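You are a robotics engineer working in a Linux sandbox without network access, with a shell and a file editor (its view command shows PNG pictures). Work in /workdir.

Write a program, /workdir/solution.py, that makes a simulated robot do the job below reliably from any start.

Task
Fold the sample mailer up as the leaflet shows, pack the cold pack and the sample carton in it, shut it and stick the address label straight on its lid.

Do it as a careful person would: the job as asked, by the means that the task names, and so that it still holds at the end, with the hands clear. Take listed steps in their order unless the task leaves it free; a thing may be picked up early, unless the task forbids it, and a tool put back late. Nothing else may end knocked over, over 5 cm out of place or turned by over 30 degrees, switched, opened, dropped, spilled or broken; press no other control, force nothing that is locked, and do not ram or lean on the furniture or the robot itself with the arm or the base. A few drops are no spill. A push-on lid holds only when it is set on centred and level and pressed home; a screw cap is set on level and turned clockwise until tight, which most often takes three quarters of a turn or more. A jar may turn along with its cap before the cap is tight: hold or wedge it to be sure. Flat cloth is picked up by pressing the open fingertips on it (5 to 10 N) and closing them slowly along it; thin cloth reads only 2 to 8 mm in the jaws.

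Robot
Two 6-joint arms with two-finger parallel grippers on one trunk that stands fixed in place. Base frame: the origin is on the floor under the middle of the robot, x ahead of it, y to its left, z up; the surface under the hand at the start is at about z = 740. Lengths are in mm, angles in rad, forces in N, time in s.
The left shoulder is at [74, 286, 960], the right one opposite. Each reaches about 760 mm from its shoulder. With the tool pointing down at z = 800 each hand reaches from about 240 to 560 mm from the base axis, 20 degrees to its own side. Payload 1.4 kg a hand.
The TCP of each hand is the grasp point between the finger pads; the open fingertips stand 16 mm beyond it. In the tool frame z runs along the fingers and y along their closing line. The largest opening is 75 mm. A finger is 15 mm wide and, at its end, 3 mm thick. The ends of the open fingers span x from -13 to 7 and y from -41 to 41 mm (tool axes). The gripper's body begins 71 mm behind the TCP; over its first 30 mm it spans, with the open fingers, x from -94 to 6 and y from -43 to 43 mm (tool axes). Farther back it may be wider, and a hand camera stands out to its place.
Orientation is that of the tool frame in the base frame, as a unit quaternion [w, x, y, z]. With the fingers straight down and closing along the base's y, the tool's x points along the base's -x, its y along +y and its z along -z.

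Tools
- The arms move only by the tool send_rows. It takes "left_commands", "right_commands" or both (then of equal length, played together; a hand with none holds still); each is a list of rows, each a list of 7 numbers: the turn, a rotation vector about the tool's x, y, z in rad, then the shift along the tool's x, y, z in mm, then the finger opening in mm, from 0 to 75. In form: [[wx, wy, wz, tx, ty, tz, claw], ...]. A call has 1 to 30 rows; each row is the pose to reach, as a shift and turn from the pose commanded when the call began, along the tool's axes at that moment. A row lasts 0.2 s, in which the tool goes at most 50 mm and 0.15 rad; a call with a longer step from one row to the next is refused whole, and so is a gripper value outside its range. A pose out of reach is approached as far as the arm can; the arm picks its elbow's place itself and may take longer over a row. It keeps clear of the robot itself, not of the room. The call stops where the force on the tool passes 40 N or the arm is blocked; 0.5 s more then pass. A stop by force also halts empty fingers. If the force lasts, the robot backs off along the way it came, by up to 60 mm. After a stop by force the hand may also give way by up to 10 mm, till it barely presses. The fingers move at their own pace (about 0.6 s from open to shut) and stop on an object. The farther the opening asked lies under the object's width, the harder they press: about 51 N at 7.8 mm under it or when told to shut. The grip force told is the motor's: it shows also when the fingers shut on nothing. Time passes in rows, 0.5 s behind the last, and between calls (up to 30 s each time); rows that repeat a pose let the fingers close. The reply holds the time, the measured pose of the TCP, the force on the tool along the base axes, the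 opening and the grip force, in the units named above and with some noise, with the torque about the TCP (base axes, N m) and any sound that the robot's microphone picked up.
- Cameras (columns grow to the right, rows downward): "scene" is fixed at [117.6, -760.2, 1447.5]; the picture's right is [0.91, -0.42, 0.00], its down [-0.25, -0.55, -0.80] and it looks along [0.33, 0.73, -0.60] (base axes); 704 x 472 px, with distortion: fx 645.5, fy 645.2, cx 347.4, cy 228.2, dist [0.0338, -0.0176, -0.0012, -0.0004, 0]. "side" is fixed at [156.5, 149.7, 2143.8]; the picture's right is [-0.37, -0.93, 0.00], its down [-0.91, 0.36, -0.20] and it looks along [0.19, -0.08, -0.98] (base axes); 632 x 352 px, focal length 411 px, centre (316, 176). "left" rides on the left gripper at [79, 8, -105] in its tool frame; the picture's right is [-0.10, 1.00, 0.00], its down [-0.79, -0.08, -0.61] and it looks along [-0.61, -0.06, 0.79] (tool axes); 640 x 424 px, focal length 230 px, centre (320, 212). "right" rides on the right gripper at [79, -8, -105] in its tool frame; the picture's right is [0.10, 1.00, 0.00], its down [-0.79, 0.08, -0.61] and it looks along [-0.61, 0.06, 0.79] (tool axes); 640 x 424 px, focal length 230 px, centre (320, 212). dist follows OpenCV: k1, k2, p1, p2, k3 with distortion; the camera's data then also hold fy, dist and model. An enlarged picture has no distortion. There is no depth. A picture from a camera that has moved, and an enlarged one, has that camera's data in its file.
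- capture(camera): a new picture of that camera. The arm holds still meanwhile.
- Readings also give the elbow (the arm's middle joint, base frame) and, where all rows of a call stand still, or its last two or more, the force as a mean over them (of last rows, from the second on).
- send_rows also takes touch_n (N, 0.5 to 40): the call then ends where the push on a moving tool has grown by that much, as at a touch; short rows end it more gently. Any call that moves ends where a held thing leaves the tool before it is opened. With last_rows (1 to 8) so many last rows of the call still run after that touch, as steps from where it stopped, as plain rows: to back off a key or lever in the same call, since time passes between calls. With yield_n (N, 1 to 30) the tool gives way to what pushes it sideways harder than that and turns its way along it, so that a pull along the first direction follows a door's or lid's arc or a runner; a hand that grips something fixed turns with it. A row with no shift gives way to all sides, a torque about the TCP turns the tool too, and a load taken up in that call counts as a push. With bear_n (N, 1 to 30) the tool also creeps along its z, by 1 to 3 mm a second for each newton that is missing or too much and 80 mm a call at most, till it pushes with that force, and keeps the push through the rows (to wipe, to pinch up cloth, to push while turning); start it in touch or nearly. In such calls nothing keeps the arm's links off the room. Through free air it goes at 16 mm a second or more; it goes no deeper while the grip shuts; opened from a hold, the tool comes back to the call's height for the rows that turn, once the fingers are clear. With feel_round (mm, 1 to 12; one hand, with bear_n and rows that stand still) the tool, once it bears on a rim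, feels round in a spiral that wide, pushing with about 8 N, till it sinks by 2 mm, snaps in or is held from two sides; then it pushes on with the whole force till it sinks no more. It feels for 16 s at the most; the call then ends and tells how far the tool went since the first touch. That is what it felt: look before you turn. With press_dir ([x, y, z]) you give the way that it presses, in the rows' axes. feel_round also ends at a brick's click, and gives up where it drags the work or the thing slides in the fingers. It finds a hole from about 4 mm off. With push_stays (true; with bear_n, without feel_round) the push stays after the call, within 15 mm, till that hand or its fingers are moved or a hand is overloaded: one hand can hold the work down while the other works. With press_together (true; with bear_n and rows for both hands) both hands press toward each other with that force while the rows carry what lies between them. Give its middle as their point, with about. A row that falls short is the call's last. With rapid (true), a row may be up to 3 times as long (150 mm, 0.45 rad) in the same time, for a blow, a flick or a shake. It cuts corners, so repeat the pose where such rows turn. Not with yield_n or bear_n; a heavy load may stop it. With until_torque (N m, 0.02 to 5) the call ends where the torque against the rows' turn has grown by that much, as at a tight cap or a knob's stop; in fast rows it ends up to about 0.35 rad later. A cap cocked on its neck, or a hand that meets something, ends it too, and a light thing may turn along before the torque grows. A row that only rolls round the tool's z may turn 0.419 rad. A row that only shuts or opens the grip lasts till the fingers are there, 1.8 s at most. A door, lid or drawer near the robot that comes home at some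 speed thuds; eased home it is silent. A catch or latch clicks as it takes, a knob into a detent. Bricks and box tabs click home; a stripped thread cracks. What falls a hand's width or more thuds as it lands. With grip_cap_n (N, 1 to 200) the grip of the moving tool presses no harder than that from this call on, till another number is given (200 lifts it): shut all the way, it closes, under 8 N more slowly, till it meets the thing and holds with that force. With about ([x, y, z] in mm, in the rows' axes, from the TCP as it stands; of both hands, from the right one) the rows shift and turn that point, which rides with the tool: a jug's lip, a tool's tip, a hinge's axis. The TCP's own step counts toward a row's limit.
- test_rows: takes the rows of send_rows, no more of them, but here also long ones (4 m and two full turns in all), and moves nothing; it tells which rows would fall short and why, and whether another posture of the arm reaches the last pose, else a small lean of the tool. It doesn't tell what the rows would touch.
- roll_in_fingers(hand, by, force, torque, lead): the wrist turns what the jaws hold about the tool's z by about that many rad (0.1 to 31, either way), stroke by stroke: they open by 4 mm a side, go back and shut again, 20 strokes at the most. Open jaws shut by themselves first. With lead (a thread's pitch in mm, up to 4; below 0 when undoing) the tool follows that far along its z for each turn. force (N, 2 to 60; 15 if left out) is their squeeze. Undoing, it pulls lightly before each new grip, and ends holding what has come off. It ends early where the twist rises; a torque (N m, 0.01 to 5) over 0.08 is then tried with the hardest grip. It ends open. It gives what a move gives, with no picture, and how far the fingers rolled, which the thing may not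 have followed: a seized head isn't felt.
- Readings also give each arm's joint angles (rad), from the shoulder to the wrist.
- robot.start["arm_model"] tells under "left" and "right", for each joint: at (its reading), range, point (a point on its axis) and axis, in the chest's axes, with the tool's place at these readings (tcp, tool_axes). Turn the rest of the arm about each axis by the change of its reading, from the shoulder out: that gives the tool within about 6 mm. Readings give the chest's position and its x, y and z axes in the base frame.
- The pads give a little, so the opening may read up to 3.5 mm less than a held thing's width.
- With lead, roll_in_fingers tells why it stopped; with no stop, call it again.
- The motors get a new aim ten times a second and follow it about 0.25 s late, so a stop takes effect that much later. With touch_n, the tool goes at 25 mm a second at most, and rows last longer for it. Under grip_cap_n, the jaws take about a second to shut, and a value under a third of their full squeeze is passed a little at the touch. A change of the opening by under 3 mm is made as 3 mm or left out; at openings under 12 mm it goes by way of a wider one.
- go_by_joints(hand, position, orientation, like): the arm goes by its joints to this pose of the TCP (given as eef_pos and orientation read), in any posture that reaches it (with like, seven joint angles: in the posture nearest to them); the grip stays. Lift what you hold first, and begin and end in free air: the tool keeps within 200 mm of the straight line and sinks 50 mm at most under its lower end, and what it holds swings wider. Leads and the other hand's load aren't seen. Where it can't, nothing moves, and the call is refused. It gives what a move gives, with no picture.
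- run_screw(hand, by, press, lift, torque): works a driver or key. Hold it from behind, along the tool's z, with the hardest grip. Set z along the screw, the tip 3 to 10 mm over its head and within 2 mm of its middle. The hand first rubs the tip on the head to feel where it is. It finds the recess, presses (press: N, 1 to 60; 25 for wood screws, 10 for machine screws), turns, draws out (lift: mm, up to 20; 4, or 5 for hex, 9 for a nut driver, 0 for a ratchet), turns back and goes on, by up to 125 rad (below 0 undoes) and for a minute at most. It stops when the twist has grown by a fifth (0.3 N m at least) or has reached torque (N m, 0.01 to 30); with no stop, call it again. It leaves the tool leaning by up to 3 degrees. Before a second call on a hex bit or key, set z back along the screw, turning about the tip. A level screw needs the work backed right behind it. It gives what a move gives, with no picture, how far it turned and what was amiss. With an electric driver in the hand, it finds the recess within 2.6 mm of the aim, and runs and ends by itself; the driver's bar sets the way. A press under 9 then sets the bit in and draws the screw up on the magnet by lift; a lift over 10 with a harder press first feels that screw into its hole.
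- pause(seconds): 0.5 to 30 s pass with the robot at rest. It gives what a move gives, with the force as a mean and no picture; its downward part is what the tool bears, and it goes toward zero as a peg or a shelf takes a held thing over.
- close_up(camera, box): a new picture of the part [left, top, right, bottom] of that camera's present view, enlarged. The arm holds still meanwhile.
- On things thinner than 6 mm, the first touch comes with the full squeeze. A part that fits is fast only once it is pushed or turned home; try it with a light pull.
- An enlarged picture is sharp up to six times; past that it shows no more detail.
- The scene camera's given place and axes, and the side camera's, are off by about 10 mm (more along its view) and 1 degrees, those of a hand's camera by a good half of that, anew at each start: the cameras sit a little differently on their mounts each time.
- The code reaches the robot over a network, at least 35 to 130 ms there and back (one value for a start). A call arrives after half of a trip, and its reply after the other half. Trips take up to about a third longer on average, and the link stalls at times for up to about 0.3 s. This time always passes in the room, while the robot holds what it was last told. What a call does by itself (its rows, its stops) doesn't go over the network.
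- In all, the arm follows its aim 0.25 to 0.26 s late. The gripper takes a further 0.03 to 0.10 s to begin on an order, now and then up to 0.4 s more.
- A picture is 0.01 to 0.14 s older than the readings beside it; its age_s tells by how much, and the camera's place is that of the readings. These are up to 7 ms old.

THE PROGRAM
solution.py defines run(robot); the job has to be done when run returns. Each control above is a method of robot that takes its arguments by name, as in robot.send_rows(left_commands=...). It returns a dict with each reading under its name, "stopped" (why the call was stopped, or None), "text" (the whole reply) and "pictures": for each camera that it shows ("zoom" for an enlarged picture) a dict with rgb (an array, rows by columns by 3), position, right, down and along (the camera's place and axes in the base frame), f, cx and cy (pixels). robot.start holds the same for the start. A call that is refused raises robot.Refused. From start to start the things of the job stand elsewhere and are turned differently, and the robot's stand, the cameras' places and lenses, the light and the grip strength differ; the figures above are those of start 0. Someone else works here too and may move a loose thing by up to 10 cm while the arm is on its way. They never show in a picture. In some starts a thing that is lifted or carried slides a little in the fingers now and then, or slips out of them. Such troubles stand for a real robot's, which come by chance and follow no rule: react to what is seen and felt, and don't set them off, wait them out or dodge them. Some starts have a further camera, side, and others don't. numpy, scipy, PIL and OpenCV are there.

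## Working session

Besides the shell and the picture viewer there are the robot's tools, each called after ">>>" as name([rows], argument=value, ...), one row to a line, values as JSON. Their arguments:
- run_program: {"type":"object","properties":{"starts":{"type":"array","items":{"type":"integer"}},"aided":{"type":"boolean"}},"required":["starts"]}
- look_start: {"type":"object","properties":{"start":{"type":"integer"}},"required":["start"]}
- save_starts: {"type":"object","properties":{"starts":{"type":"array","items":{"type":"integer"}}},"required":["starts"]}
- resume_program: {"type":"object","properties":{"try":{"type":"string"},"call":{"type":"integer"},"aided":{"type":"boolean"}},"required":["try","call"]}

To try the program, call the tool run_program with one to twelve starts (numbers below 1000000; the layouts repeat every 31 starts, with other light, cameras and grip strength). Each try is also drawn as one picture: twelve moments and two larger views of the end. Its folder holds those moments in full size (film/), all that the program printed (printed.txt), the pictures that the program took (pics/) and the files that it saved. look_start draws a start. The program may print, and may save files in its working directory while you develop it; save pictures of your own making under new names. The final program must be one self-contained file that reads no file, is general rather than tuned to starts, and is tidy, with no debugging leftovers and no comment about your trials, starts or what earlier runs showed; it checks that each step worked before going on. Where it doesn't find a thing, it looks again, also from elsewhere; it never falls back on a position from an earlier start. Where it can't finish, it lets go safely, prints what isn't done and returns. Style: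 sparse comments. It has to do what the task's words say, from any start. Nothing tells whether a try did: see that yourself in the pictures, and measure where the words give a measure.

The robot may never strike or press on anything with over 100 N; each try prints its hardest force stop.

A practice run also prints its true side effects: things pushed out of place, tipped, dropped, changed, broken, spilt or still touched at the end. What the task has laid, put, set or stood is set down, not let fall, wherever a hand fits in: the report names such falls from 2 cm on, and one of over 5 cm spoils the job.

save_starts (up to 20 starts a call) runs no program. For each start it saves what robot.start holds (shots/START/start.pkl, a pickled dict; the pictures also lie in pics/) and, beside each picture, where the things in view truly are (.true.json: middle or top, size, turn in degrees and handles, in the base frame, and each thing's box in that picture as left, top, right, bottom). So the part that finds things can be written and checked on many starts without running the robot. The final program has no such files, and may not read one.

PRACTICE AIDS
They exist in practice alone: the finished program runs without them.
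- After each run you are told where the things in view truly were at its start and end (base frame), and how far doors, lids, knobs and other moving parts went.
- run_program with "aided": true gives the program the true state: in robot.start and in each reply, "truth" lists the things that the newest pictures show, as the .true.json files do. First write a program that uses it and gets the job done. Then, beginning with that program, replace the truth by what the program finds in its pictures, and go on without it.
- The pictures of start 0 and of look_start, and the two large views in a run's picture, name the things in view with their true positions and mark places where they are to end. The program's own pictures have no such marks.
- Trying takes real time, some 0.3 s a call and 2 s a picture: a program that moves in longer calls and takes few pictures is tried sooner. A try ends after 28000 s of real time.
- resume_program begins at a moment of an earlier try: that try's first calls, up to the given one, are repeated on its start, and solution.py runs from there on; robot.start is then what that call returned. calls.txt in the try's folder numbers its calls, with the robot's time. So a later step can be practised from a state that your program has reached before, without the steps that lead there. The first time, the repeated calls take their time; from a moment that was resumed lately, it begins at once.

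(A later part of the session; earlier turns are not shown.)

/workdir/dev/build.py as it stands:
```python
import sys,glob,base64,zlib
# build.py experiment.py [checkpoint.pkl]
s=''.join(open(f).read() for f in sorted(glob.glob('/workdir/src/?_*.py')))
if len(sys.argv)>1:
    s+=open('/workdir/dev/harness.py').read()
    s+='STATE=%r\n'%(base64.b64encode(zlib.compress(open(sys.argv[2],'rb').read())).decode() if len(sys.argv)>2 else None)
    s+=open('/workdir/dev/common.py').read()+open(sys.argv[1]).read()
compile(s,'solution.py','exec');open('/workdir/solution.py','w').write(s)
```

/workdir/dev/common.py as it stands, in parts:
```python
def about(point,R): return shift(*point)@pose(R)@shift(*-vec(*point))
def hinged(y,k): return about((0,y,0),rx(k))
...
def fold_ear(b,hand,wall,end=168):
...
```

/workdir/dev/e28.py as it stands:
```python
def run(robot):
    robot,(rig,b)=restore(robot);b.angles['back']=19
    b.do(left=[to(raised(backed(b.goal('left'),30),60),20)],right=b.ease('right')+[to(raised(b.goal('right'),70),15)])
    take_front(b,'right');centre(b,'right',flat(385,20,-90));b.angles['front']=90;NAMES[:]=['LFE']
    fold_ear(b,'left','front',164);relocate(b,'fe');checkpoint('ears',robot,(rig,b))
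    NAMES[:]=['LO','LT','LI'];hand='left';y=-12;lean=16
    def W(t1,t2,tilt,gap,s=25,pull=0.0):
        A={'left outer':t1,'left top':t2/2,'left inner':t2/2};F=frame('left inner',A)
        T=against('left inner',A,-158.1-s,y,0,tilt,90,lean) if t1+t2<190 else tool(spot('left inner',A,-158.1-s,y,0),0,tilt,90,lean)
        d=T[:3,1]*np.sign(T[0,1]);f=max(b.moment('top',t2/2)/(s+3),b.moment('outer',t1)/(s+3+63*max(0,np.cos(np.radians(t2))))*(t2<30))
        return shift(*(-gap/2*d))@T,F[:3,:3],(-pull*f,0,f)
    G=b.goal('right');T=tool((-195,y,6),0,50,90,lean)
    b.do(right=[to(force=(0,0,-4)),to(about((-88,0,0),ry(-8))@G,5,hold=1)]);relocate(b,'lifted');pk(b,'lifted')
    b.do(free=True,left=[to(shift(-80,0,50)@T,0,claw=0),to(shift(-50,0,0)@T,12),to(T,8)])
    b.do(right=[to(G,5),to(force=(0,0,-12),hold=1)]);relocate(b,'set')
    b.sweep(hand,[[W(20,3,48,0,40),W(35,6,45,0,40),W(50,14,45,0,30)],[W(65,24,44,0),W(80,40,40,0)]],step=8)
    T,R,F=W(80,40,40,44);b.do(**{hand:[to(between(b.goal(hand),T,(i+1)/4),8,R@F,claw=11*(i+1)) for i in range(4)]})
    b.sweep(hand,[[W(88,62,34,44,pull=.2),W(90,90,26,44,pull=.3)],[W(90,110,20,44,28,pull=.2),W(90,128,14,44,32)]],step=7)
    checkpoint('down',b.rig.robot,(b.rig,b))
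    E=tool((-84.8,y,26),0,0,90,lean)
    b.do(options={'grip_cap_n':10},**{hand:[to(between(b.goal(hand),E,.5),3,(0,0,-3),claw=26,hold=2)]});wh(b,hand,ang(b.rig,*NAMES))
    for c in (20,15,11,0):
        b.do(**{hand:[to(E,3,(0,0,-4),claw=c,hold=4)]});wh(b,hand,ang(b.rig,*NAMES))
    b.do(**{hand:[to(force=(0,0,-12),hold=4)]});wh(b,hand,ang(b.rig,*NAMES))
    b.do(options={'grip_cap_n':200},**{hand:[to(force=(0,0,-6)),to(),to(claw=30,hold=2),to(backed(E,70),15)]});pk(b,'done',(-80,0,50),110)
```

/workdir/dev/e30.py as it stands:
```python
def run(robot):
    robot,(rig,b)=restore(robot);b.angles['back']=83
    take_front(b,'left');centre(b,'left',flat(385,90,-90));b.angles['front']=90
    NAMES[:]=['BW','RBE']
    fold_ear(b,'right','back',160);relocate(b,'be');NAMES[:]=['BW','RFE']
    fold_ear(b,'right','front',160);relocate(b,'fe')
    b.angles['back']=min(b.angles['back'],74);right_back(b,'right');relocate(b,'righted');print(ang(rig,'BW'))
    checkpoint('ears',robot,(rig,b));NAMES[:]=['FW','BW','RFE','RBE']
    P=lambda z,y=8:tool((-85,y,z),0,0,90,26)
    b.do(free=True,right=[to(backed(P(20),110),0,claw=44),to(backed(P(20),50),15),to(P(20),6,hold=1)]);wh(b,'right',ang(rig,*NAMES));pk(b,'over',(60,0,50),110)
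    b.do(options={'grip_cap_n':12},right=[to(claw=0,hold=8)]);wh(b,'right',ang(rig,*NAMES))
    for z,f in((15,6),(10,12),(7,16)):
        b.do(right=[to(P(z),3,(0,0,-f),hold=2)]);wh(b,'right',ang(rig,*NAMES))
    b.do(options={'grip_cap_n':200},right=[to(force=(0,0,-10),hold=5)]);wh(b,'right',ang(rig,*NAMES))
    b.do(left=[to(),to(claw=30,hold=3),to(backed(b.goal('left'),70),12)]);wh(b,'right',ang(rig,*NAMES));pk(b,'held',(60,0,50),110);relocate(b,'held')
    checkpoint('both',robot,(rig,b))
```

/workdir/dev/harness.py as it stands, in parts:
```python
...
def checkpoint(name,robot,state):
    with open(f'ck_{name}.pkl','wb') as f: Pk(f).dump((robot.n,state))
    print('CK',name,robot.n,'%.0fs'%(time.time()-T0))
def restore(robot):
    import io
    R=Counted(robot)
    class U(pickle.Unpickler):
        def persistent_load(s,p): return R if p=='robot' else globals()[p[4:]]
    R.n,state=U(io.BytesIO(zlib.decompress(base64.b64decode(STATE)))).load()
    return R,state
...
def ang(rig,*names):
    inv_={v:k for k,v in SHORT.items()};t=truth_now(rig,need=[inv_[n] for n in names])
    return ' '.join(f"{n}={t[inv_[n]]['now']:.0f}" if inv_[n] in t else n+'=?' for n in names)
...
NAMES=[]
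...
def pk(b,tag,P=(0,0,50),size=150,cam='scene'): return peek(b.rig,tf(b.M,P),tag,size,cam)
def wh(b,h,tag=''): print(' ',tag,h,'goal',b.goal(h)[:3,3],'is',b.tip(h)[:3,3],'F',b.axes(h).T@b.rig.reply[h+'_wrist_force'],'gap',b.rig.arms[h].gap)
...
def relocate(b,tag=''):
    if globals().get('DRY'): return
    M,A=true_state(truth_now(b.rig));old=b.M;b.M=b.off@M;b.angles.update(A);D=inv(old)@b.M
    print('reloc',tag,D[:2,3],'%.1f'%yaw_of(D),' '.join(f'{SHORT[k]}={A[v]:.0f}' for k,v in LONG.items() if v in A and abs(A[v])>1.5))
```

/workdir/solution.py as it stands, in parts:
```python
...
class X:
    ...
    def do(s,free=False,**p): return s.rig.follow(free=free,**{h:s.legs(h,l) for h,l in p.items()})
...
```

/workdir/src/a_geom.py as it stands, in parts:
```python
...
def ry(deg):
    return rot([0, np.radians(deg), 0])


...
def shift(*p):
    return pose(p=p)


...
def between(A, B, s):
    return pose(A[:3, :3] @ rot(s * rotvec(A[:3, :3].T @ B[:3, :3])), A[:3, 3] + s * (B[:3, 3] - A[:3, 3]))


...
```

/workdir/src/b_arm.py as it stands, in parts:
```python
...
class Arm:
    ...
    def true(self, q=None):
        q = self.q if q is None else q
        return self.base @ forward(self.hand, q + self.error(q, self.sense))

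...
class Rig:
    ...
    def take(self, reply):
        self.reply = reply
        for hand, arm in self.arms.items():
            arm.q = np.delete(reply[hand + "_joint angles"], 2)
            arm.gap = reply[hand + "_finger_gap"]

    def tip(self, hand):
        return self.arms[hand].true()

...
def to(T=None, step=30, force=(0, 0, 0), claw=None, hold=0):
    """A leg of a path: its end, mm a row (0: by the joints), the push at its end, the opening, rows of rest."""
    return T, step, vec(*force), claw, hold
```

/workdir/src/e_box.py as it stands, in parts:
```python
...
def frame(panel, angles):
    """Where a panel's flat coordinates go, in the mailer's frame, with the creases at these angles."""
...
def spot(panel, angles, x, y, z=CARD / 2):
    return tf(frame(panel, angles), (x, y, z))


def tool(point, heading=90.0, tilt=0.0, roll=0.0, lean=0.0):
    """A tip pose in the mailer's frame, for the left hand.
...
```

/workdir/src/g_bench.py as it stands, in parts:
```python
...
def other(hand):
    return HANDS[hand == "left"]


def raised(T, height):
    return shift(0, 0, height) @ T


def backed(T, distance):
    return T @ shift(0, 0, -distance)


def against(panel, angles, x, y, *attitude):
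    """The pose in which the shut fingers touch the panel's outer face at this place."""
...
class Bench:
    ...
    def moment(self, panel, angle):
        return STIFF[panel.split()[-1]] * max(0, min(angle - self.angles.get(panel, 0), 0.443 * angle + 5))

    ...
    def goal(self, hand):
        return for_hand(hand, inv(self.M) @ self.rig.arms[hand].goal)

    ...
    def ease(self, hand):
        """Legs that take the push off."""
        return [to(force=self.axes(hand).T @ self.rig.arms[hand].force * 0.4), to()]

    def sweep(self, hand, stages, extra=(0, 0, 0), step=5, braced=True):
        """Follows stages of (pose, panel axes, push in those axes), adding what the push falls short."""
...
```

View /workdir/tmp/m.png

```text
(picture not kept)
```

```bash
cd /workdir && python3 - <<'EOF'
import json,glob,numpy as np
for s in range(31):
    T={}
    for f in glob.glob(f'shots/{s}/pics/*.true.json'):
        d=json.load(open(f))
        for t in (d if isinstance(d,list) else d.get('things',d)): T[t['name']]=t
    g=lambda n:(tuple(int(v) for v in T[n]['centre'][:2]),int(T[n]['yaw'])) if n in T else None
    print(s,'M',g('sample mailer'),'L',g('address label'),'P',g('cold pack'),'C',g('sample carton'))
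EOF
sed -i 's/flat(385,20,-90)/flat(385,90,-90)/' dev/e30.py && python3 dev/build.py dev/e30.py runs/040_start16/ck_bw.pkl && python3 dev/dry.py
```

```text
0 M ((392, -102), -89) L ((537, -322), -70) P ((280, 188), -86) C ((521, 118), -172)
1 M ((504, 105), -164) L ((543, -312), -119) P ((574, 336), -133) C ((437, 335), -13)
2 M ((453, 106), -95) L ((457, -328), -52) P ((661, 385), 107) C ((370, 441), -147)
3 M ((540, -55), 63) L ((432, -361), -118) P ((505, 376), 177) C ((487, 210), 154)
4 M ((474, 64), 138) L ((655, -391), -56) P ((613, 269), -15) C ((504, 356), 10)
5 M ((387, 43), -11) L ((537, -177), -89) P ((607, 479), 46) C ((482, 431), 103)
6 M ((407, -3), -98) L ((641, -278), -96) P ((558, 307), -143) C ((386, 350), 45)
7 M ((344, 135), -82) L ((425, -259), -57) P ((612, 365), -84) C ((564, 526), -21)
8 M ((451, 19), -155) L ((413, -388), -55) P ((335, 244), -38) C ((373, 404), -22)
9 M ((426, 170), 2) L ((582, -142), -130) P ((593, 321), 45) C ((472, 583), 51)
10 M ((465, 16), 121) L ((486, -392), -127) P ((509, 386), -133) C ((341, 332), -120)
11 M ((424, 235), 174) L ((531, -207), -60) P ((436, 531), 106) C ((310, 416), 20)
12 M ((411, 109), -119) L ((513, -202), -122) P ((664, 233), -61) C ((510, 472), 47)
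13 M ((442, 144), -107) L ((547, -182), -103) P ((609, 322), -132) C ((422, 481), 92)
14 M ((431, -21), -107) L ((482, -318), -96) P ((435, 339), -26) C ((310, 442), 87)
15 M ((431, 145), 57) L ((417, -281), -84) P ((545, 401), -125) C ((315, 576), 92)
16 M ((441, 112), -89) L ((485, -301), -54) P ((543, 429), 109) C ((361, 412), 177)
17 M ((529, -86), 124) L ((546, -391), -74) P ((520, 342), 24) C ((360, 310), 62)
18 M ((376, 134), -76) L ((495, -149), -103) P ((595, 405), 60) C ((470, 385), 141)
19 M ((343, -11), -109) L ((387, -309), -122) P ((437, 291), -127) C ((303, 308), 133)
20 M ((343, 57), -73) L ((302, -342), -54) P ((351, 457), -21) C ((505, 362), -180)
21 M ((446, 135), 27) L ((447, -219), -126) P ((619, 505), 152) C ((576, 372), -179)
22 M ((338, 105), -105) L ((528, -309), -102) P ((499, 401), 138) C ((540, 264), 9)
23 M ((404, 9), -26) L ((414, -316), -91) P ((599, 387), -90) C ((439, 398), 0)
24 M ((437, 61), -51) L ((475, -290), -114) P ((443, 501), 93) C ((307, 430), -7)
25 M ((394, 57), -34) L ((428, -335), -73) P ((526, 418), -110) C ((361, 414), -48)
26 M ((532, -32), 120) L ((448, -380), -95) P ((549, 439), -114) C ((567, 227), -65)
27 M ((423, 20), -24) L ((557, -226), -106) P ((462, 459), -80) C ((277, 340), 11)
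28 M ((410, 21), -109) L ((406, -326), -90) P ((546, 306), 117) C ((400, 492), 136)
29 M ((295, -54), -73) L ((561, -289), -113) P ((515, 212), -76) C ((273, 302), 100)
30 M ((340, 9), -104) L ((487, -287), -110) P ((372, 285), -145) C ((403, 529), -74)
clear  ['l: front=1 left front ear=1', 'r: right wing=2 right front ear=14']
clear  ['l: front=1 floor=46', 'r: right front ear=10 front=11']
dry run done; rows 291
```

>>> resume_program(try="040_start16", call=131, aided=true)

```text
start 16: the program ran to its end; ended at 322 s after 60 calls; force stops 0; side effects: parcel right front ear is still touched; parcel right back ear is still touched; picture: runs/047_start16/film.png
truly, at the start (base frame, mm): sample mailer middle [441.0, 112.0, 741.0], turned -89.0 degrees; cold pack middle [543.0, 429.0, 749.0], turned 109.0 degrees; sample mailer inside top [445.0, 112.0, 743.0], turned -89.0 degrees; sample carton middle [361.0, 412.0, 749.0], turned 177.0 degrees; address label middle [485.0, -301.0, 816.0], turned -54.0 degrees; sample mailer right front ear middle [355.0, -1.0, 741.0], turned to -0.0 degrees (shut 90.0, open 0.0); sample mailer left front ear middle [349.0, 221.0, 741.0], turned to -0.0 degrees (shut 90.0, open 0.0); sample mailer left inner wall middle [437.0, 301.0, 741.0], turned to 0.0 degrees (shut 90.0, open 0.0); sample mailer left wall top middle [437.0, 267.0, 741.0], turned to 0.0 degrees (shut 90.0, open 0.0); sample mailer left outer wall middle [438.0, 232.0, 741.0], turned to -0.0 degrees (shut 90.0, open 0.0); sample mailer front wall middle [351.0, 110.0, 741.0], turned to 0.0 degrees (shut 90.0, open 0.0); sample mailer right wall top middle [445.0, -43.0, 741.0], turned to 0.0 degrees (shut 90.0, open 0.0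); sample mailer right outer wall middle [444.0, -8.0, 741.0], turned to -0.0 degrees (shut 90.0, open 0.0); sample mailer right inner wall middle [446.0, -77.0, 741.0], turned to 0.0 degrees (shut 90.0, open 0.0); sample mailer left back ear middle [528.0, 225.0, 741.0], turned to 0.0 degrees (shut 90.0, open 0.0); sample mailer right back ear middle [533.0, 3.0, 741.0], turned to 0.0 degrees (shut 90.0, open 0.0)
truly, at the end (base frame, mm): sample mailer middle [387.0, 95.0, 741.0], turned -88.0 degrees; cold pack middle [543.0, 429.0, 749.0], turned 109.0 degrees; sample mailer inside top [391.0, 95.0, 743.0], turned -88.0 degrees; sample carton middle [361.0, 412.0, 749.0], turned 177.0 degrees; address label middle [485.0, -301.0, 816.0], turned -54.0 degrees; sample mailer right front ear middle [357.0, 10.0, 771.0], turned to 91.9 degrees (shut 90.0, open 0.0); sample mailer right back ear middle [428.0, 12.0, 776.0], turned to 92.2 degrees (shut 90.0, open 0.0); sample mailer right outer wall middle [390.0, -25.0, 742.0], turned to 0.4 degrees (shut 90.0, open 0.0); sample mailer left front ear middle [324.0, 204.0, 772.0], turned to 0.0 degrees (shut 90.0, open 0.0); sample mailer right wall top middle [391.0, -60.0, 742.0], turned to 0.6 degrees (shut 90.0, open 0.0); sample mailer front wall middle [328.0, 93.0, 773.0], turned to 90.6 degrees (shut 90.0, open 0.0); sample mailer back wall middle [451.0, 97.0, 773.0], turned to 80.1 degrees (shut 90.0, open 0.0); sample mailer right inner wall middle [392.0, -94.0, 743.0], turned to -0.0 degrees (shut 90.0, open 0.0); sample mailer left outer wall middle [383.0, 215.0, 742.0], turned to 0.1 degrees (shut 90.0, open 0.0); sample mailer right lid wing middle [471.0, -3.0, 861.0], turned to -1.5 degrees (shut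 90.0, open 0.0); sample mailer left wall top middle [382.0, 250.0, 742.0], turned to 1.1 degrees (shut 90.0, open 0.0)
truly, parts that move: sample mailer right front ear turns from 90 (shut) to 0 (open) degrees: -0 at the start, -0 to 171.8 on the way, 91.9 at the end; sample mailer left front ear turns from 90 (shut) to 0 (open) degrees: -0 at the start, -0 to -0 on the way, 0 at the end; sample mailer left inner wall turns from 90 (shut) to 0 (open) degrees: 0 at the start, 0 to 1 on the way, 0.9 at the end; sample mailer left wall top turns from 90 (shut) to 0 (open) degrees: 0 at the start, 0 to 1.3 on the way, 1.1 at the end; sample mailer left outer wall turns from 90 (shut) to 0 (open) degrees: -0 at the start, -0 to 0.1 on the way, 0.1 at the end; sample mailer front wall turns from 90 (shut) to 0 (open) degrees: 0 at the start, 0 to 91.2 on the way, 90.6 at the end; sample mailer right wall top turns from 90 (shut) to 0 (open) degrees: 0 at the start, 0 to 0.7 on the way, 0.6 at the end; sample mailer right outer wall turns from 90 (shut) to 0 (open) degrees: -0 at the start, -0 to 0.7 on the way, 0.4 at the end
reloc up [14.   0.7] -0.9 FW=90 LBE=-11 RBE=-15
reloc centred [6.5 0.7] -0.3 FW=90 BW=81 LBE=-11
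   left goal [-62.  -59.3  30.8] is [-56.2 -59.8  30.9] F [2.1 1.8 5. ] gap 2.3
  at [-123.   41.   17.] lag [0. 1. 1.] F [0.2 0.  0.9] BW=? RBE=37
  at [-82.  19.  20.] lag [-2. -6. -4.] F [0.4 0.2 2.1] BW=81 RBE=102
  at [-56.  30.  13.] lag [-4. -3. -2.] F [ 0.5 -0.2  2.4] BW=75 RBE=140
  at [-48.  40.  11.] lag [-6. -5. -7.] F [ 0.1 -0.4  2.6] BW=71 RBE=164
backear ([386.0, 86.0, 741.0], -90.0, 0) FW=89 BW=71 LFE=0 RFE=0 RBE=164 LO=0 LT=1 RO=1 RT=1 LID=0 RW=-1
reloc be [-1. -1.] 0.0 FW=89 LBE=-11 RBE=85
  at [-123.  -39.   19.] lag [-2. -1.  2.] F [0.2 0.  0.9] BW=71 RFE=40
  at [-83. -17.  19.] lag [-2.  2. -3.] F [ 0.1 -0.1  2.1] BW=71 RFE=103
  at [-58. -26.  19.] lag [-2.  1. -6.] F [0.  0.2 2.4] BW=71 RFE=149
  at [-49. -37.  19.] lag [-3. -0. -8.] F [-0.1  0.4  2.1] BW=71 RFE=172
frontear ([386.0, 86.0, 741.0], -90.0, 0) FW=89 BW=71 LFE=0 RFE=172 LBE=-11 RBE=85 LO=0 LT=1 RO=1 RT=1 RI=-0
reloc fe [-0.2 -0.7] -0.1 FW=89 LBE=-11 RFE=89 RBE=85
  BW=92 right goal [-62.   63.8  54.8] is [-72.5  67.2  49.6] F [-6.3  6.7 -1.3] gap 0.0
reloc righted [-8.8  1.7] 2.0 FW=90 BW=77 LBE=-11 RFE=89
BW=77
CK ears 174 111s
  FW=90 BW=77 RFE=89 RBE=85 right goal [-85.   8.  20.] is [-83.6   5.3  18.8] F [-1.9 -1.8  1. ] gap 44.5
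over ([387.0, 95.0, 741.0], -88.0, 0) FW=90 BW=77 LFE=0 RFE=89 RBE=85 LO=0 LT=1 RO=0 RT=1 RI=-0 RW=-2
  FW=90 BW=77 RFE=93 RBE=93 right goal [-85.   8.  20.] is [-82.6   6.9  19.3] F [-2.5 -3.3  1.9] gap 2.7
  FW=90 BW=77 RFE=93 RBE=93 right goal [-85.   8.  15.] is [-83.1   5.9  17.3] F [-1.3 -1.3 12.8] gap 2.7
  FW=90 BW=78 RFE=93 RBE=93 right goal [-85.   8.  10.] is [-83.    5.1  15.4] F [ 0.3 -3.4 22.2] gap 2.7
  FW=90 BW=79 RFE=92 RBE=92 right goal [-85.   8.   7.] is [-85.1   2.2  11.9] F [-0.6 -3.2 23.5] gap 2.7
  FW=90 BW=80 RFE=92 RBE=92 right goal [-85.   8.   7.] is [-83.6   4.7  14.2] F [ 0.1 -4.  19.1] gap 2.3
  FW=91 BW=80 RFE=92 RBE=92 right goal [-85.   8.   7.] is [-84.2   4.1  13.1] F [-0.6 -3.6 19.5] gap 2.3
held ([387.0, 95.0, 741.0], -88.0, 0) FW=91 BW=80 LFE=0 RFE=92 RBE=92 LO=0 LT=1 RO=0 RT=1 RI=-0 RW=-2
reloc held [-0.  -0.2] -0.1 FW=91 BW=80 RFE=92 RBE=92
CK both 191 179s
```

```bash
cd /workdir && cat > dev/e31.py <<'EOF'
def run(robot):
    robot,(rig,b)=restore(robot);NAMES[:]=['FW','BW']
    G=b.goal('left');L=lambda k:hinged(-59,k*-1+90)@G
    def st(tag):
        t=b.tip('right')[:3,3];print(tag,ang(rig,*NAMES),'tip',t,'Fz %.0f grip %.0f gap %.1f'%(rig.reply['right_wrist_force'][2],rig.reply['right_gripper_force'],rig.arms['right'].gap))
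    first=True
    for fw,y,z,lean,cap in ((90,13,20,35,5),(82,12,21,35,8),(82,12,21,35,200),(76,14,23,42,8)):
        P=lambda z,y=y:tool((-85,y,z),0,0,90,lean)
        print('--',fw,y,z,lean,cap)
        b.do(left=[to(L(fw),3,(0,0,-8))])
        if first: b.do(free=True,right=[to(backed(P(z),110),0,claw=30),to(backed(P(z),50),15),to(P(z),6,hold=1)])
        else: b.do(right=[to(P(z),4,hold=1)])
        first=False;st('over')
        b.do(options={'grip_cap_n':cap},right=[to(claw=0,hold=12)]);st('shut')
        b.do(right=[to(P(z-6),2,(0,0,-8),hold=1)],left=[to(L((fw+92)/2),2,(0,0,-8))]);st('half')
        b.do(right=[to(P(z-12),2,(0,0,-16),hold=2)],left=[to(L(93),2,(0,0,-8))]);st('down')
        b.do(options={'grip_cap_n':200},right=[to(force=(0,0,-4)),to(claw=24,hold=3),to(force=(0,0,0))])
EOF
python3 dev/build.py dev/e31.py runs/047_start16/ck_ears.pkl && python3 dev/dry.py
```

```text
dry run done; rows 184
```

>>> resume_program(try="047_start16", call=174, aided=true)

```text
start 16: the program ran to its end; ended at 357 s after 40 calls; force stops 2, the hardest at 53 N; side effects: parcel is still touched; parcel front is still touched; picture: runs/048_start16/film.png
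truly, at the start (base frame, mm): sample mailer middle [441.0, 112.0, 741.0], turned -89.0 degrees; cold pack middle [543.0, 429.0, 749.0], turned 109.0 degrees; sample mailer inside top [445.0, 112.0, 743.0], turned -89.0 degrees; sample carton middle [361.0, 412.0, 749.0], turned 177.0 degrees; address label middle [485.0, -301.0, 816.0], turned -54.0 degrees; sample mailer right front ear middle [355.0, -1.0, 741.0], turned to -0.0 degrees (shut 90.0, open 0.0); sample mailer left front ear middle [349.0, 221.0, 741.0], turned to -0.0 degrees (shut 90.0, open 0.0); sample mailer left inner wall middle [437.0, 301.0, 741.0], turned to 0.0 degrees (shut 90.0, open 0.0); sample mailer left wall top middle [437.0, 267.0, 741.0], turned to 0.0 degrees (shut 90.0, open 0.0); sample mailer left outer wall middle [438.0, 232.0, 741.0], turned to -0.0 degrees (shut 90.0, open 0.0); sample mailer front wall middle [351.0, 110.0, 741.0], turned to 0.0 degrees (shut 90.0, open 0.0); sample mailer right wall top middle [445.0, -43.0, 741.0], turned to 0.0 degrees (shut 90.0, open 0.0); sample mailer right outer wall middle [444.0, -8.0, 741.0], turned to -0.0 degrees (shut 90.0, open 0.0); sample mailer right inner wall middle [446.0, -77.0, 741.0], turned to 0.0 degrees (shut 90.0, open 0.0); sample mailer left back ear middle [528.0, 225.0, 741.0], turned to 0.0 degrees (shut 90.0, open 0.0); sample mailer right back ear middle [533.0, 3.0, 741.0], turned to 0.0 degrees (shut 90.0, open 0.0)
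truly, at the end (base frame, mm): sample mailer middle [382.0, 96.0, 742.0], turned -88.0 degrees; cold pack middle [543.0, 429.0, 749.0], turned 109.0 degrees; sample carton middle [361.0, 412.0, 749.0], turned 177.0 degrees; address label middle [485.0, -301.0, 816.0], turned -54.0 degrees; sample mailer right outer wall middle [386.0, -24.0, 742.0], turned to 0.5 degrees (shut 90.0, open 0.0); sample mailer right back ear middle [420.0, 10.0, 774.0], turned to 85.4 degrees (shut 90.0, open 0.0); sample mailer right front ear middle [353.0, 9.0, 771.0], turned to 88.8 degrees (shut 90.0, open 0.0); sample mailer left front ear middle [321.0, 205.0, 773.0], turned to 0.0 degrees (shut 90.0, open 0.0); sample mailer front wall middle [325.0, 94.0, 773.0], turned to 92.2 degrees (shut 90.0, open 0.0); sample mailer right wall top middle [387.0, -59.0, 742.0], turned to 0.6 degrees (shut 90.0, open 0.0); sample mailer left outer wall middle [379.0, 216.0, 743.0], turned to 0.1 degrees (shut 90.0, open 0.0); sample mailer right inner wall middle [388.0, -93.0, 742.0], turned to -0.0 degrees (shut 90.0, open 0.0); sample mailer back wall middle [444.0, 97.0, 774.0], turned to 85.3 degrees (shut 90.0, open 0.0); sample mailer left wall top middle [378.0, 251.0, 743.0], turned to 1.1 degrees (shut 90.0, open 0.0); sample mailer right lid wing middle [455.0, -3.0, 862.0], turned to -1.3 degrees (shut 90.0, open 0.0); sample mailer left back ear middle [446.0, 208.0, 773.0], turned to -10.9 degrees (shut 90.0, open 0.0)
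truly, parts that move: sample mailer right front ear turns from 90 (shut) to 0 (open) degrees: -0 at the start, -0 to 171.8 on the way, 88.8 at the end; sample mailer left front ear turns from 90 (shut) to 0 (open) degrees: -0 at the start, -0 to -0 on the way, 0 at the end; sample mailer left inner wall turns from 90 (shut) to 0 (open) degrees: 0 at the start, 0 to 1 on the way, 0.9 at the end; sample mailer left wall top turns from 90 (shut) to 0 (open) degrees: 0 at the start, 0 to 1.3 on the way, 1.1 at the end; sample mailer left outer wall turns from 90 (shut) to 0 (open) degrees: -0 at the start, -0 to 0.1 on the way, 0.1 at the end; sample mailer front wall turns from 90 (shut) to 0 (open) degrees: 0 at the start, 0 to 92.3 on the way, 92.2 at the end; sample mailer right wall top turns from 90 (shut) to 0 (open) degrees: 0 at the start, 0 to 0.7 on the way, 0.6 at the end; sample mailer right outer wall turns from 90 (shut) to 0 (open) degrees: -0 at the start, -0 to 0.7 on the way, 0.5 at the end
-- 90 13 20 35 5
over FW=90 BW=77 tip [-82.8  12.3  18.9] Fz 1 grip 0 gap 30.0
shut FW=90 BW=78 tip [-85.   12.9  18.6] Fz 3 grip 8 gap 2.7
half FW=92 BW=90 tip [-86.8   7.2   6.1] Fz 8 grip 6 gap 3.1
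down FW=92 BW=90 tip [-86.9   4.3   1.5] Fz 18 grip 6 gap 3.1
-- 82 12 21 35 8
over FW=83 BW=85 tip [-80.4  12.3  23. ] Fz -2 grip 0 gap 24.6
shut FW=83 BW=85 tip [-83.8  10.6  22.4] Fz -1 grip 26 gap 2.3
half FW=88 BW=87 tip [-83.5   7.4  17.4] Fz 13 grip 26 gap 2.3
stopped: stopped in row 5 (right hand): the force on the tool passed its limit at 53 N (the readings are from after the stop); the commanded pose is now the measured one
down FW=92 BW=92 tip [-86.3   3.9   5.9] Fz 6 grip 6 gap 3.1
-- 82 12 21 35 200
over FW=82 BW=85 tip [-86.7   6.1  15.8] Fz -0 grip 0 gap 24.2
shut FW=82 BW=85 tip [-86.5   6.3  16.2] Fz 0 grip 55 gap 2.0
half FW=84 BW=87 tip [-87.8   4.9  11.6] Fz 14 grip 55 gap 2.3
down FW=91 BW=92 tip [-88.7   2.2   3.6] Fz 23 grip 55 gap 2.3
stopped: stopped in row 4 (right hand): the force on the tool passed its limit at 41 N (the readings are from after the stop); the commanded pose is now the measured one
-- 76 14 23 42 8
over FW=76 BW=83 tip [-82.8  12.8  21.3] Fz -1 grip 0 gap 24.2
shut FW=76 BW=83 tip [-83.3  13.2  20.9] Fz 0 grip 8 gap 2.7
half FW=84 BW=92 tip [-84.    8.1  10.5] Fz 12 grip 8 gap 2.7
down FW=92 BW=92 tip [-85.1   4.9   2. ] Fz 18 grip 8 gap 2.7
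```

```bash
cd /workdir && cat > dev/e32.py <<'EOF'
def run(robot):
    robot,(rig,b)=restore(robot);NAMES[:]=['FW','BW']
    G=b.goal('left');L=lambda k:hinged(-59,k*-1+90)@G
    def st(tag): print(tag,rig.reply['t'],ang(rig,*NAMES),'gap',rig.arms['left'].gap)
    for dwell in (0,30,90):
        while dwell>0: rig.take(robot.pause(seconds=30));dwell-=30
        st('held')
        b.do(left=[to(force=(0,0,-2)),to(claw=75,hold=5)]);st('open')
        rig.take(robot.pause(seconds=10));st('later')
        b.do(left=[to(claw=0,hold=6),to(force=(0,0,-10))])
EOF
python3 dev/build.py dev/e32.py runs/047_start16/ck_ears.pkl
```

```text
(no output)
```

>>> resume_program(try="047_start16", call=174, aided=true)

```text
start 16: the program ran to its end; ended at 471 s after 22 calls; force stops 0; side effects: parcel front is still touched; picture: runs/049_start16/film.png
truly, at the start (base frame, mm): sample mailer middle [441.0, 112.0, 741.0], turned -89.0 degrees; cold pack middle [543.0, 429.0, 749.0], turned 109.0 degrees; sample mailer inside top [445.0, 112.0, 743.0], turned -89.0 degrees; sample carton middle [361.0, 412.0, 749.0], turned 177.0 degrees; address label middle [485.0, -301.0, 816.0], turned -54.0 degrees; sample mailer right front ear middle [355.0, -1.0, 741.0], turned to -0.0 degrees (shut 90.0, open 0.0); sample mailer left front ear middle [349.0, 221.0, 741.0], turned to -0.0 degrees (shut 90.0, open 0.0); sample mailer left inner wall middle [437.0, 301.0, 741.0], turned to 0.0 degrees (shut 90.0, open 0.0); sample mailer left wall top middle [437.0, 267.0, 741.0], turned to 0.0 degrees (shut 90.0, open 0.0); sample mailer left outer wall middle [438.0, 232.0, 741.0], turned to -0.0 degrees (shut 90.0, open 0.0); sample mailer front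 wall middle [351.0, 110.0, 741.0], turned to 0.0 degrees (shut 90.0, open 0.0); sample mailer right wall top middle [445.0, -43.0, 741.0], turned to 0.0 degrees (shut 90.0, open 0.0); sample mailer right outer wall middle [444.0, -8.0, 741.0], turned to -0.0 degrees (shut 90.0, open 0.0); sample mailer right inner wall middle [446.0, -77.0, 741.0], turned to 0.0 degrees (shut 90.0, open 0.0); sample mailer left back ear middle [528.0, 225.0, 741.0], turned to 0.0 degrees (shut 90.0, open 0.0); sample mailer right back ear middle [533.0, 3.0, 741.0], turned to 0.0 degrees (shut 90.0, open 0.0)
truly, at the end (base frame, mm): sample mailer middle [410.0, 91.0, 742.0], turned -90.0 degrees; cold pack middle [543.0, 429.0, 749.0], turned 109.0 degrees; sample mailer inside top [414.0, 91.0, 743.0], turned -90.0 degrees; sample carton middle [361.0, 412.0, 749.0], turned 177.0 degrees; address label middle [485.0, -301.0, 816.0], turned -54.0 degrees; sample mailer left front ear middle [348.0, 203.0, 772.0], turned to -0.0 degrees (shut 90.0, open 0.0); sample mailer front wall middle [348.0, 91.0, 773.0], turned to 85.0 degrees (shut 90.0, open 0.0); sample mailer left outer wall middle [410.0, 211.0, 742.0], turned to 0.7 degrees (shut 90.0, open 0.0); sample mailer left wall top middle [410.0, 246.0, 742.0], turned to 0.5 degrees (shut 90.0, open 0.0); sample mailer right inner wall middle [410.0, -98.0, 742.0], turned to -0.0 degrees (shut 90.0, open 0.0); sample mailer back wall middle [476.0, 91.0, 772.0], turned to 76.3 degrees (shut 90.0, open 0.0); sample mailer left back ear middle [481.0, 202.0, 770.0], turned to -10.3 degrees (shut 90.0, open 0.0); sample mailer right front ear middle [374.0, 6.0, 774.0], turned to 88.5 degrees (shut 90.0, open 0.0); sample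 mailer left inner wall middle [410.0, 280.0, 743.0], turned to 0.6 degrees (shut 90.0, open 0.0); sample mailer right wall top middle [410.0, -64.0, 742.0], turned to 0.5 degrees (shut 90.0, open 0.0); sample mailer left lid wing middle [497.0, 192.0, 859.0], turned to 1.2 degrees (shut 90.0, open 0.0)
truly, parts that move: sample mailer right front ear turns from 90 (shut) to 0 (open) degrees: -0 at the start, -0 to 88.7 on the way, 88.5 at the end; sample mailer left front ear turns from 90 (shut) to 0 (open) degrees: -0 at the start, -0 to -0 on the way, -0 at the end; sample mailer left inner wall turns from 90 (shut) to 0 (open) degrees: 0 at the start, 0 to 0.9 on the way, 0.6 at the end; sample mailer left wall top turns from 90 (shut) to 0 (open) degrees: 0 at the start, 0 to 1.1 on the way, 0.5 at the end; sample mailer left outer wall turns from 90 (shut) to 0 (open) degrees: -0 at the start, -0 to 0.8 on the way, 0.7 at the end; sample mailer front wall turns from 90 (shut) to 0 (open) degrees: 0 at the start, 0 to 90.2 on the way, 85 at the end; sample mailer right wall top turns from 90 (shut) to 0 (open) degrees: 0 at the start, 0 to 0.6 on the way, 0.5 at the end; sample mailer right outer wall turns from 90 (shut) to 0 (open) degrees: -0 at the start, -0 to -0 on the way, -0 at the end
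held 300.0 FW=90 BW=77 gap 2.3
open 302.6 FW=52 BW=77 gap 74.9
later 313.3 FW=52 BW=77 gap 74.9
held 346.8 FW=87 BW=77 gap 2.7
open 349.1 FW=52 BW=76 gap 74.9
later 359.9 FW=52 BW=76 gap 74.9
held 454.5 FW=85 BW=76 gap 2.3
open 456.9 FW=52 BW=76 gap 74.9
later 467.6 FW=52 BW=76 gap 74.9
```

```bash
cd /workdir && cat >> dev/common.py <<'EOF'
def pinch_ears(b,hand):
    P=lambda z,y=13:tool((-85,y,z),0,0,90,35)
    b.do(free=True,**{hand:[to(backed(P(20),110),0,claw=34),to(backed(P(20),50),15),to(P(20),6,hold=1)]})
    b.do(options={'grip_cap_n':5},**{hand:[to(claw=0,hold=12)]})
    b.do(**{hand:[to(P(14,11),2,(0,0,-7),hold=1),to(P(9,9),2,(0,0,-9),hold=1)]});wh(b,hand,ang(b.rig,'FW','BW'))
    b.do(options={'grip_cap_n':200},**{hand:[to(force=(0,0,-12),hold=5)]});wh(b,hand,ang(b.rig,'FW','BW'))
def let_go(b,hand,claw=30,far=75):
    b.do(**{hand:b.ease(hand)+[to(claw=claw,hold=3),to(backed(b.goal(hand),far),12)]})
def roll_side(b,hand,y=-12,lean=19):
    o=other(hand);N=[hand[0].upper()+k for k in 'OTI']
    def W(t1,t2,tilt,gap,s=25,pull=0.0):
        A={'left outer':t1,'left top':t2/2,'left inner':t2/2};F=frame('left inner',A)
        T=against('left inner',A,-158.1-s,y,0,tilt,90,lean) if t1+t2<190 else tool(spot('left inner',A,-158.1-s,y,0),0,tilt,90,lean)
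        d=T[:3,1]*np.sign(T[0,1]);f=max(b.moment('top',t2/2)/(s+3),b.moment('outer',t1)/(s+3+63*max(0,np.cos(np.radians(t2))))*(t2<30))
        return shift(*(-gap/2*d))@T,F[:3,:3],(-pull*f,0,f)
    G=b.goal(o);T=tool((-195,y,6),0,50,90,lean);NAMES[:]=N
    b.do(**{o:[to(force=(0,0,-4)),to(about((-88,0,0),ry(-8))@G,5,hold=1)]});pk(b,'lifted')
    b.do(free=True,**{hand:[to(shift(-80,0,50)@T,0,claw=0),to(shift(-50,0,0)@T,12),to(T,8)]})
    b.do(**{o:[to(G,5),to(force=(0,0,-12),hold=1)]});relocate(b,'set')
    b.sweep(hand,[[W(20,3,48,0,40),W(35,6,45,0,40),W(50,14,45,0,30)],[W(65,24,44,0),W(80,40,40,0)]],step=8)
    T,R,F=W(80,40,40,44);b.do(**{hand:[to(between(b.goal(hand),T,(i+1)/4),8,R@F,claw=11*(i+1)) for i in range(4)]})
    b.sweep(hand,[[W(88,62,34,44,pull=.2),W(90,90,26,44,pull=.3)],[W(90,110,20,44,28,pull=.2),W(90,128,14,44,32)]],step=7)
    P=lambda gap,z,tilt=0:tool((-89.8+gap/2,y,z),0,tilt,90,lean)
    b.do(**{hand:[to(P(44,28,6),4,(0,0,-3)),to(P(44,15),4,(0,0,-2),hold=1)]});wh(b,hand,ang(b.rig,*N))
    for i in range(3):
        if b.do(**{hand:[to(P(c,15),3,claw=c) for c in (36,28,20) if c<b.rig.arms[hand].gap]+[to(P(9.4,15),3,claw=0,hold=4)]}): break
    wh(b,hand,ang(b.rig,*N))
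    b.do(**{hand:[to(claw=13,hold=2),to(claw=26,hold=2),to(backed(P(9.4,15),80),15)]});wh(b,hand,ang(b.rig,*N))
    T=tool((-86,-4,67),0,0,20,12)
    b.do(free=True,**{hand:[to(raised(T,22),15,claw=0,hold=2),to(raised(T,8),8),to(T,3)]})
    b.do(**{hand:[to(force=(0,0,-8),hold=1),to(force=(0,0,-18),hold=1),to(force=(0,0,-27),hold=3)]});wh(b,hand,ang(b.rig,*N))
    b.do(**{hand:b.ease(hand)+[to(raised(T,30),10)]});relocate(b,'side')
def take_side(b,hand):
    P=tool((-84.8,-18,40),0,0,90,22)
    b.do(free=True,**{hand:[to(backed(P,60),15,claw=34),to(P,8)]});b.do(**{hand:[to(claw=0,hold=4),to(force=(0,0,-12))]})
EOF
cat > dev/e33.py <<'EOF'
def run(robot):
    robot,(rig,b)=restore(robot)
    pinch_ears(b,'right');let_go(b,'left');relocate(b,'held');b.angles.update(front=90,back=90);checkpoint('both',robot,(rig,b))
    NAMES[:]=['BW','LBE'];fold_ear(b,'left','back',160);NAMES[:]=['FW','LFE'];fold_ear(b,'left','front',160);relocate(b,'ears');checkpoint('ears',robot,(rig,b))
    roll_side(b,'left');checkpoint('left',robot,(rig,b))
    take_side(b,'left');let_go(b,'right',24,110);relocate(b,'swapped');checkpoint('swap',robot,(rig,b))
    roll_side(b,'right');pk(b,'box');checkpoint('box',robot,(rig,b))
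EOF
python3 dev/build.py dev/e33.py runs/047_start16/ck_ears.pkl && python3 dev/dry.py
```

```text
clear  ['l: left wing=5 left front ear=12', 'r: front=18 right front ear=19']
clear  ['l: left wing=9 lid=9', 'r: front=18 right front ear=19']
WARN ['roll_side:1135', 'run:1145'] 19 {'hands': (28.0, 18)}
WARN ['roll_side:1136', 'run:1145'] 11 {'hands': (28.0, 10)}
WARN ['roll_side:1137', 'run:1145'] 7 {'hands': (28.0, 3)}
WARN ['roll_side:1135', 'run:1147'] 19 {'hands': (25.0, 9), 'cmdhands': (34.0, 18)}
WARN ['roll_side:1136', 'run:1147'] 11 {'hands': (27.0, 10), 'cmdhands': (30.0, 3)}
WARN ['roll_side:1137', 'run:1147'] 7 {'hands': (27.0, 3), 'cmdhands': (32.0, 1)}
dry run done; rows 502
```

```bash
cd /workdir && sed -i 's/T=tool((-86,-4,67),0,0,20,12)/T=tool((-86,-4,67),0,10,35,12)/' dev/common.py && python3 dev/build.py dev/e33.py runs/047_start16/ck_ears.pkl && python3 dev/dry.py
```

```text
clear  ['l: left wing=5 left front ear=12', 'r: front=18 right front ear=19']
clear  ['l: left wing=9 lid=9', 'r: front=18 right front ear=19']
dry run done; rows 493
```

>>> resume_program(try="047_start16", call=174, aided=true)

```text
start 16: the program ran to its end; ended at 446 s after 118 calls; force stops 0; side effects: parcel left front ear is still touched; parcel left inner is still touched; picture: runs/050_start16/film.png
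truly, at the start (base frame, mm): sample mailer middle [441.0, 112.0, 741.0], turned -89.0 degrees; cold pack middle [543.0, 429.0, 749.0], turned 109.0 degrees; sample mailer inside top [445.0, 112.0, 743.0], turned -89.0 degrees; sample carton middle [361.0, 412.0, 749.0], turned 177.0 degrees; address label middle [485.0, -301.0, 816.0], turned -54.0 degrees; sample mailer right front ear middle [355.0, -1.0, 741.0], turned to -0.0 degrees (shut 90.0, open 0.0); sample mailer left front ear middle [349.0, 221.0, 741.0], turned to -0.0 degrees (shut 90.0, open 0.0); sample mailer left inner wall middle [437.0, 301.0, 741.0], turned to 0.0 degrees (shut 90.0, open 0.0); sample mailer left wall top middle [437.0, 267.0, 741.0], turned to 0.0 degrees (shut 90.0, open 0.0); sample mailer left outer wall middle [438.0, 232.0, 741.0], turned to -0.0 degrees (shut 90.0, open 0.0); sample mailer front wall middle [351.0, 110.0, 741.0], turned to 0.0 degrees (shut 90.0, open 0.0); sample mailer right wall top middle [445.0, -43.0, 741.0], turned to 0.0 degrees (shut 90.0, open 0.0); sample mailer right outer wall middle [444.0, -8.0, 741.0], turned to -0.0 degrees (shut 90.0, open 0.0); sample mailer right inner wall middle [446.0, -77.0, 741.0], turned to 0.0 degrees (shut 90.0, open 0.0); sample mailer left back ear middle [528.0, 225.0, 741.0], turned to 0.0 degrees (shut 90.0, open 0.0); sample mailer right back ear middle [533.0, 3.0, 741.0], turned to 0.0 degrees (shut 90.0, open 0.0)
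truly, at the end (base frame, mm): sample mailer middle [400.0, 128.0, 741.0], turned -76.0 degrees; cold pack middle [543.0, 429.0, 749.0], turned 109.0 degrees; sample mailer inside top [404.0, 129.0, 743.0], turned -76.0 degrees; sample carton middle [361.0, 412.0, 749.0], turned 177.0 degrees; address label middle [485.0, -301.0, 816.0], turned -54.0 degrees; sample mailer left front ear middle [349.0, 198.0, 771.0], turned to 100.8 degrees (shut 90.0, open 0.0); sample mailer left inner wall middle [372.0, 241.0, 776.0], turned to 114.6 degrees (shut 90.0, open 0.0); sample mailer left outer wall middle [372.0, 241.0, 756.0], turned to 27.0 degrees (shut 90.0, open 0.0); sample mailer left back ear middle [420.0, 217.0, 777.0], turned to 97.2 degrees (shut 90.0, open 0.0); sample mailer left wall top middle [365.0, 270.0, 773.0], turned to 39.8 degrees (shut 90.0, open 0.0); sample mailer front wall middle [344.0, 114.0, 773.0], turned to 91.9 degrees (shut 90.0, open 0.0); sample mailer back wall middle [464.0, 144.0, 772.0], turned to 76.3 degrees (shut 90.0, open 0.0); sample mailer left lid wing middle [462.0, 247.0, 859.0], turned to -1.4 degrees (shut 90.0, open 0.0); sample mailer tuck flap middle [506.0, 155.0, 941.0], turned to -0.5 degrees (shut 90.0, open 0.0); sample mailer lid middle [486.0, 150.0, 858.0], turned to -0.8 degrees (shut 90.0, open 0.0); sample mailer right front ear middle [390.0, 38.0, 771.0], turned to 88.7 degrees (shut 90.0, open 0.0)
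truly, parts that move: sample mailer right front ear turns from 90 (shut) to 0 (open) degrees: -0 at the start, -0 to 90.6 on the way, 88.7 at the end; sample mailer left front ear turns from 90 (shut) to 0 (open) degrees: -0 at the start, -0 to 170.7 on the way, 100.8 at the end; sample mailer left inner wall turns from 90 (shut) to 0 (open) degrees: 0 at the start, 0 to 123.5 on the way, 114.6 at the end; sample mailer left wall top turns from 90 (shut) to 0 (open) degrees: 0 at the start, 0 to 56 on the way, 39.8 at the end; sample mailer left outer wall turns from 90 (shut) to 0 (open) degrees: -0 at the start, -0 to 90.5 on the way, 27 at the end; sample mailer front wall turns from 90 (shut) to 0 (open) degrees: 0 at the start, 0 to 91.9 on the way, 91.9 at the end; sample mailer right wall top turns from 90 (shut) to 0 (open) degrees: 0 at the start, 0 to 14.2 on the way, 2.4 at the end; sample mailer right outer wall turns from 90 (shut) to 0 (open) degrees: -0 at the start, -0 to 6.5 on the way, 0.1 at the end
E=89 RBE=90
  at [-150.  -12.   80.] lag [ 0. -1.  1.] F [0. 0. 1.] LO=49 LT=7 LI=6
  at [-89. -12.  94.] lag [-1.  0.  0.] F [ 0.  -0.1  1.8] LO=86 LT=8 LI=8
  at [-78. -12.  64.] lag [-8.  0.  3.] F [-0.9  0.   3.1] LO=90 LT=31 LI=42
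  at [-77. -12.  44.] lag [-0.  0.  1.] F [-1.7  0.5  4.9] LO=90 LT=40 LI=86
  LO=90 LT=38 LI=105 left goal [-67.8 -12.   15. ] is [-67.6 -11.8  15. ] F [-1.5 -0.3  2.1] gap 44.1
  LO=90 LT=56 LI=123 left goal [-85.1 -12.   15. ] is [-84.1 -11.9  13.2] F [1.7 2.1 0.3] gap 8.2
  LO=51 LT=28 LI=70 left goal [-85.1 -38.   90.6] is [-86.2 -39.2  89.8] F [ 0.   0.1 -0.9] gap 25.7
  [227] ['the left forearm leant on something, up to 14 N']
stopped: stopped in row 11 (left hand): the arm was blocked; the commanded pose is now the measured one
  LO=35 LT=27 LI=69 left goal [-82.    1.3  51.1] is [-82.    1.3  51.1] F [-0.4 -1.8  1.1] gap 0.0
  [229] ['the left forearm leant on something, up to 10 N']
reloc side [ 0.2 -0.6] 0.5 FW=90 LFE=90 LBE=89 LO=40 LT=25 LI=66 RFE=90 RBE=90
CK left 232 238s
reloc swapped [-3.1  3. ] -0.9 FW=90 BW=76 LFE=90 LBE=90 LO=22 LT=41 LI=113 RFE=89 RBE=85
CK swap 236 263s
lifted ([394.0, 98.0, 753.0], -89.0, 7) FW=89 BW=76 LFE=90 RFE=89 LBE=90 RBE=85 LO=21 LT=40 LI=113 LW=-1 RW=-1
reloc set [-31.2   8.4] 10.9 FW=91 BW=76 LFE=100 LBE=97 LO=26 LT=40 LI=114 RO=5 RT=14 RI=14
  at [-150.  -12.   80.] lag [ 49. -30. -41.] F [0. 0. 1.] RO=? RT=? RI=?
  at [-89. -12.  94.] lag [42. -9. 10.] F [ 2.  -2.   1.1] RO=? RT=? RI=?
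  at [-78. -12.  64.] lag [ 15. -26.  49.] F [-0.9  0.   3.1] RO=? RT=? RI=?
  at [-77. -12.  44.] lag [-29. -17.   7.] F [-0.1 -0.5  7.2] RO=0 RT=2 RI=?
  RO=? RT=? RI=? right goal [-67.8 -12.   15. ] is [-50.1  27.3  72. ] F [-1.8 -3.   0.1] gap 44.1
  RO=? RT=? RI=? right goal [-85.1 -12.   15. ] is [-59.7  30.5  82. ] F [ 1.9  2.4 -0.1] gap 0.0
  RO=? RT=? RI=? right goal [-85.1 -38.   90.6] is [-69.2  -3.  159.6] F [0.7 2.  0.2] gap 26.1
  [284] ['right hand out of reach, approached as far as the arm can: row 1 (row 1: the arm would meet the other arm; short by 13.0 mm and 0.035 rad)', 'the left forearm leant on something, up to 6 N']
  RO=? RT=? RI=? right goal [-86.  -4.  67.] is [-67.6  25.9 135.4] F [-2.5 -2.3  3.7] gap 0.0
  [290] ['the left forearm leant on something, up to 6 N']
reloc side [ 1.1 -0.3] 2.2 FW=92 BW=76 LFE=101 LBE=97 LO=27 LT=40 LI=115 RFE=89
box ([400.0, 128.0, 741.0], -76.0, 0) FW=92 BW=76 LFE=101 RFE=89 LBE=97 LO=27 LT=40 LI=115 LID=-1 LW=-1 TK=-0
CK box 292 356s
```

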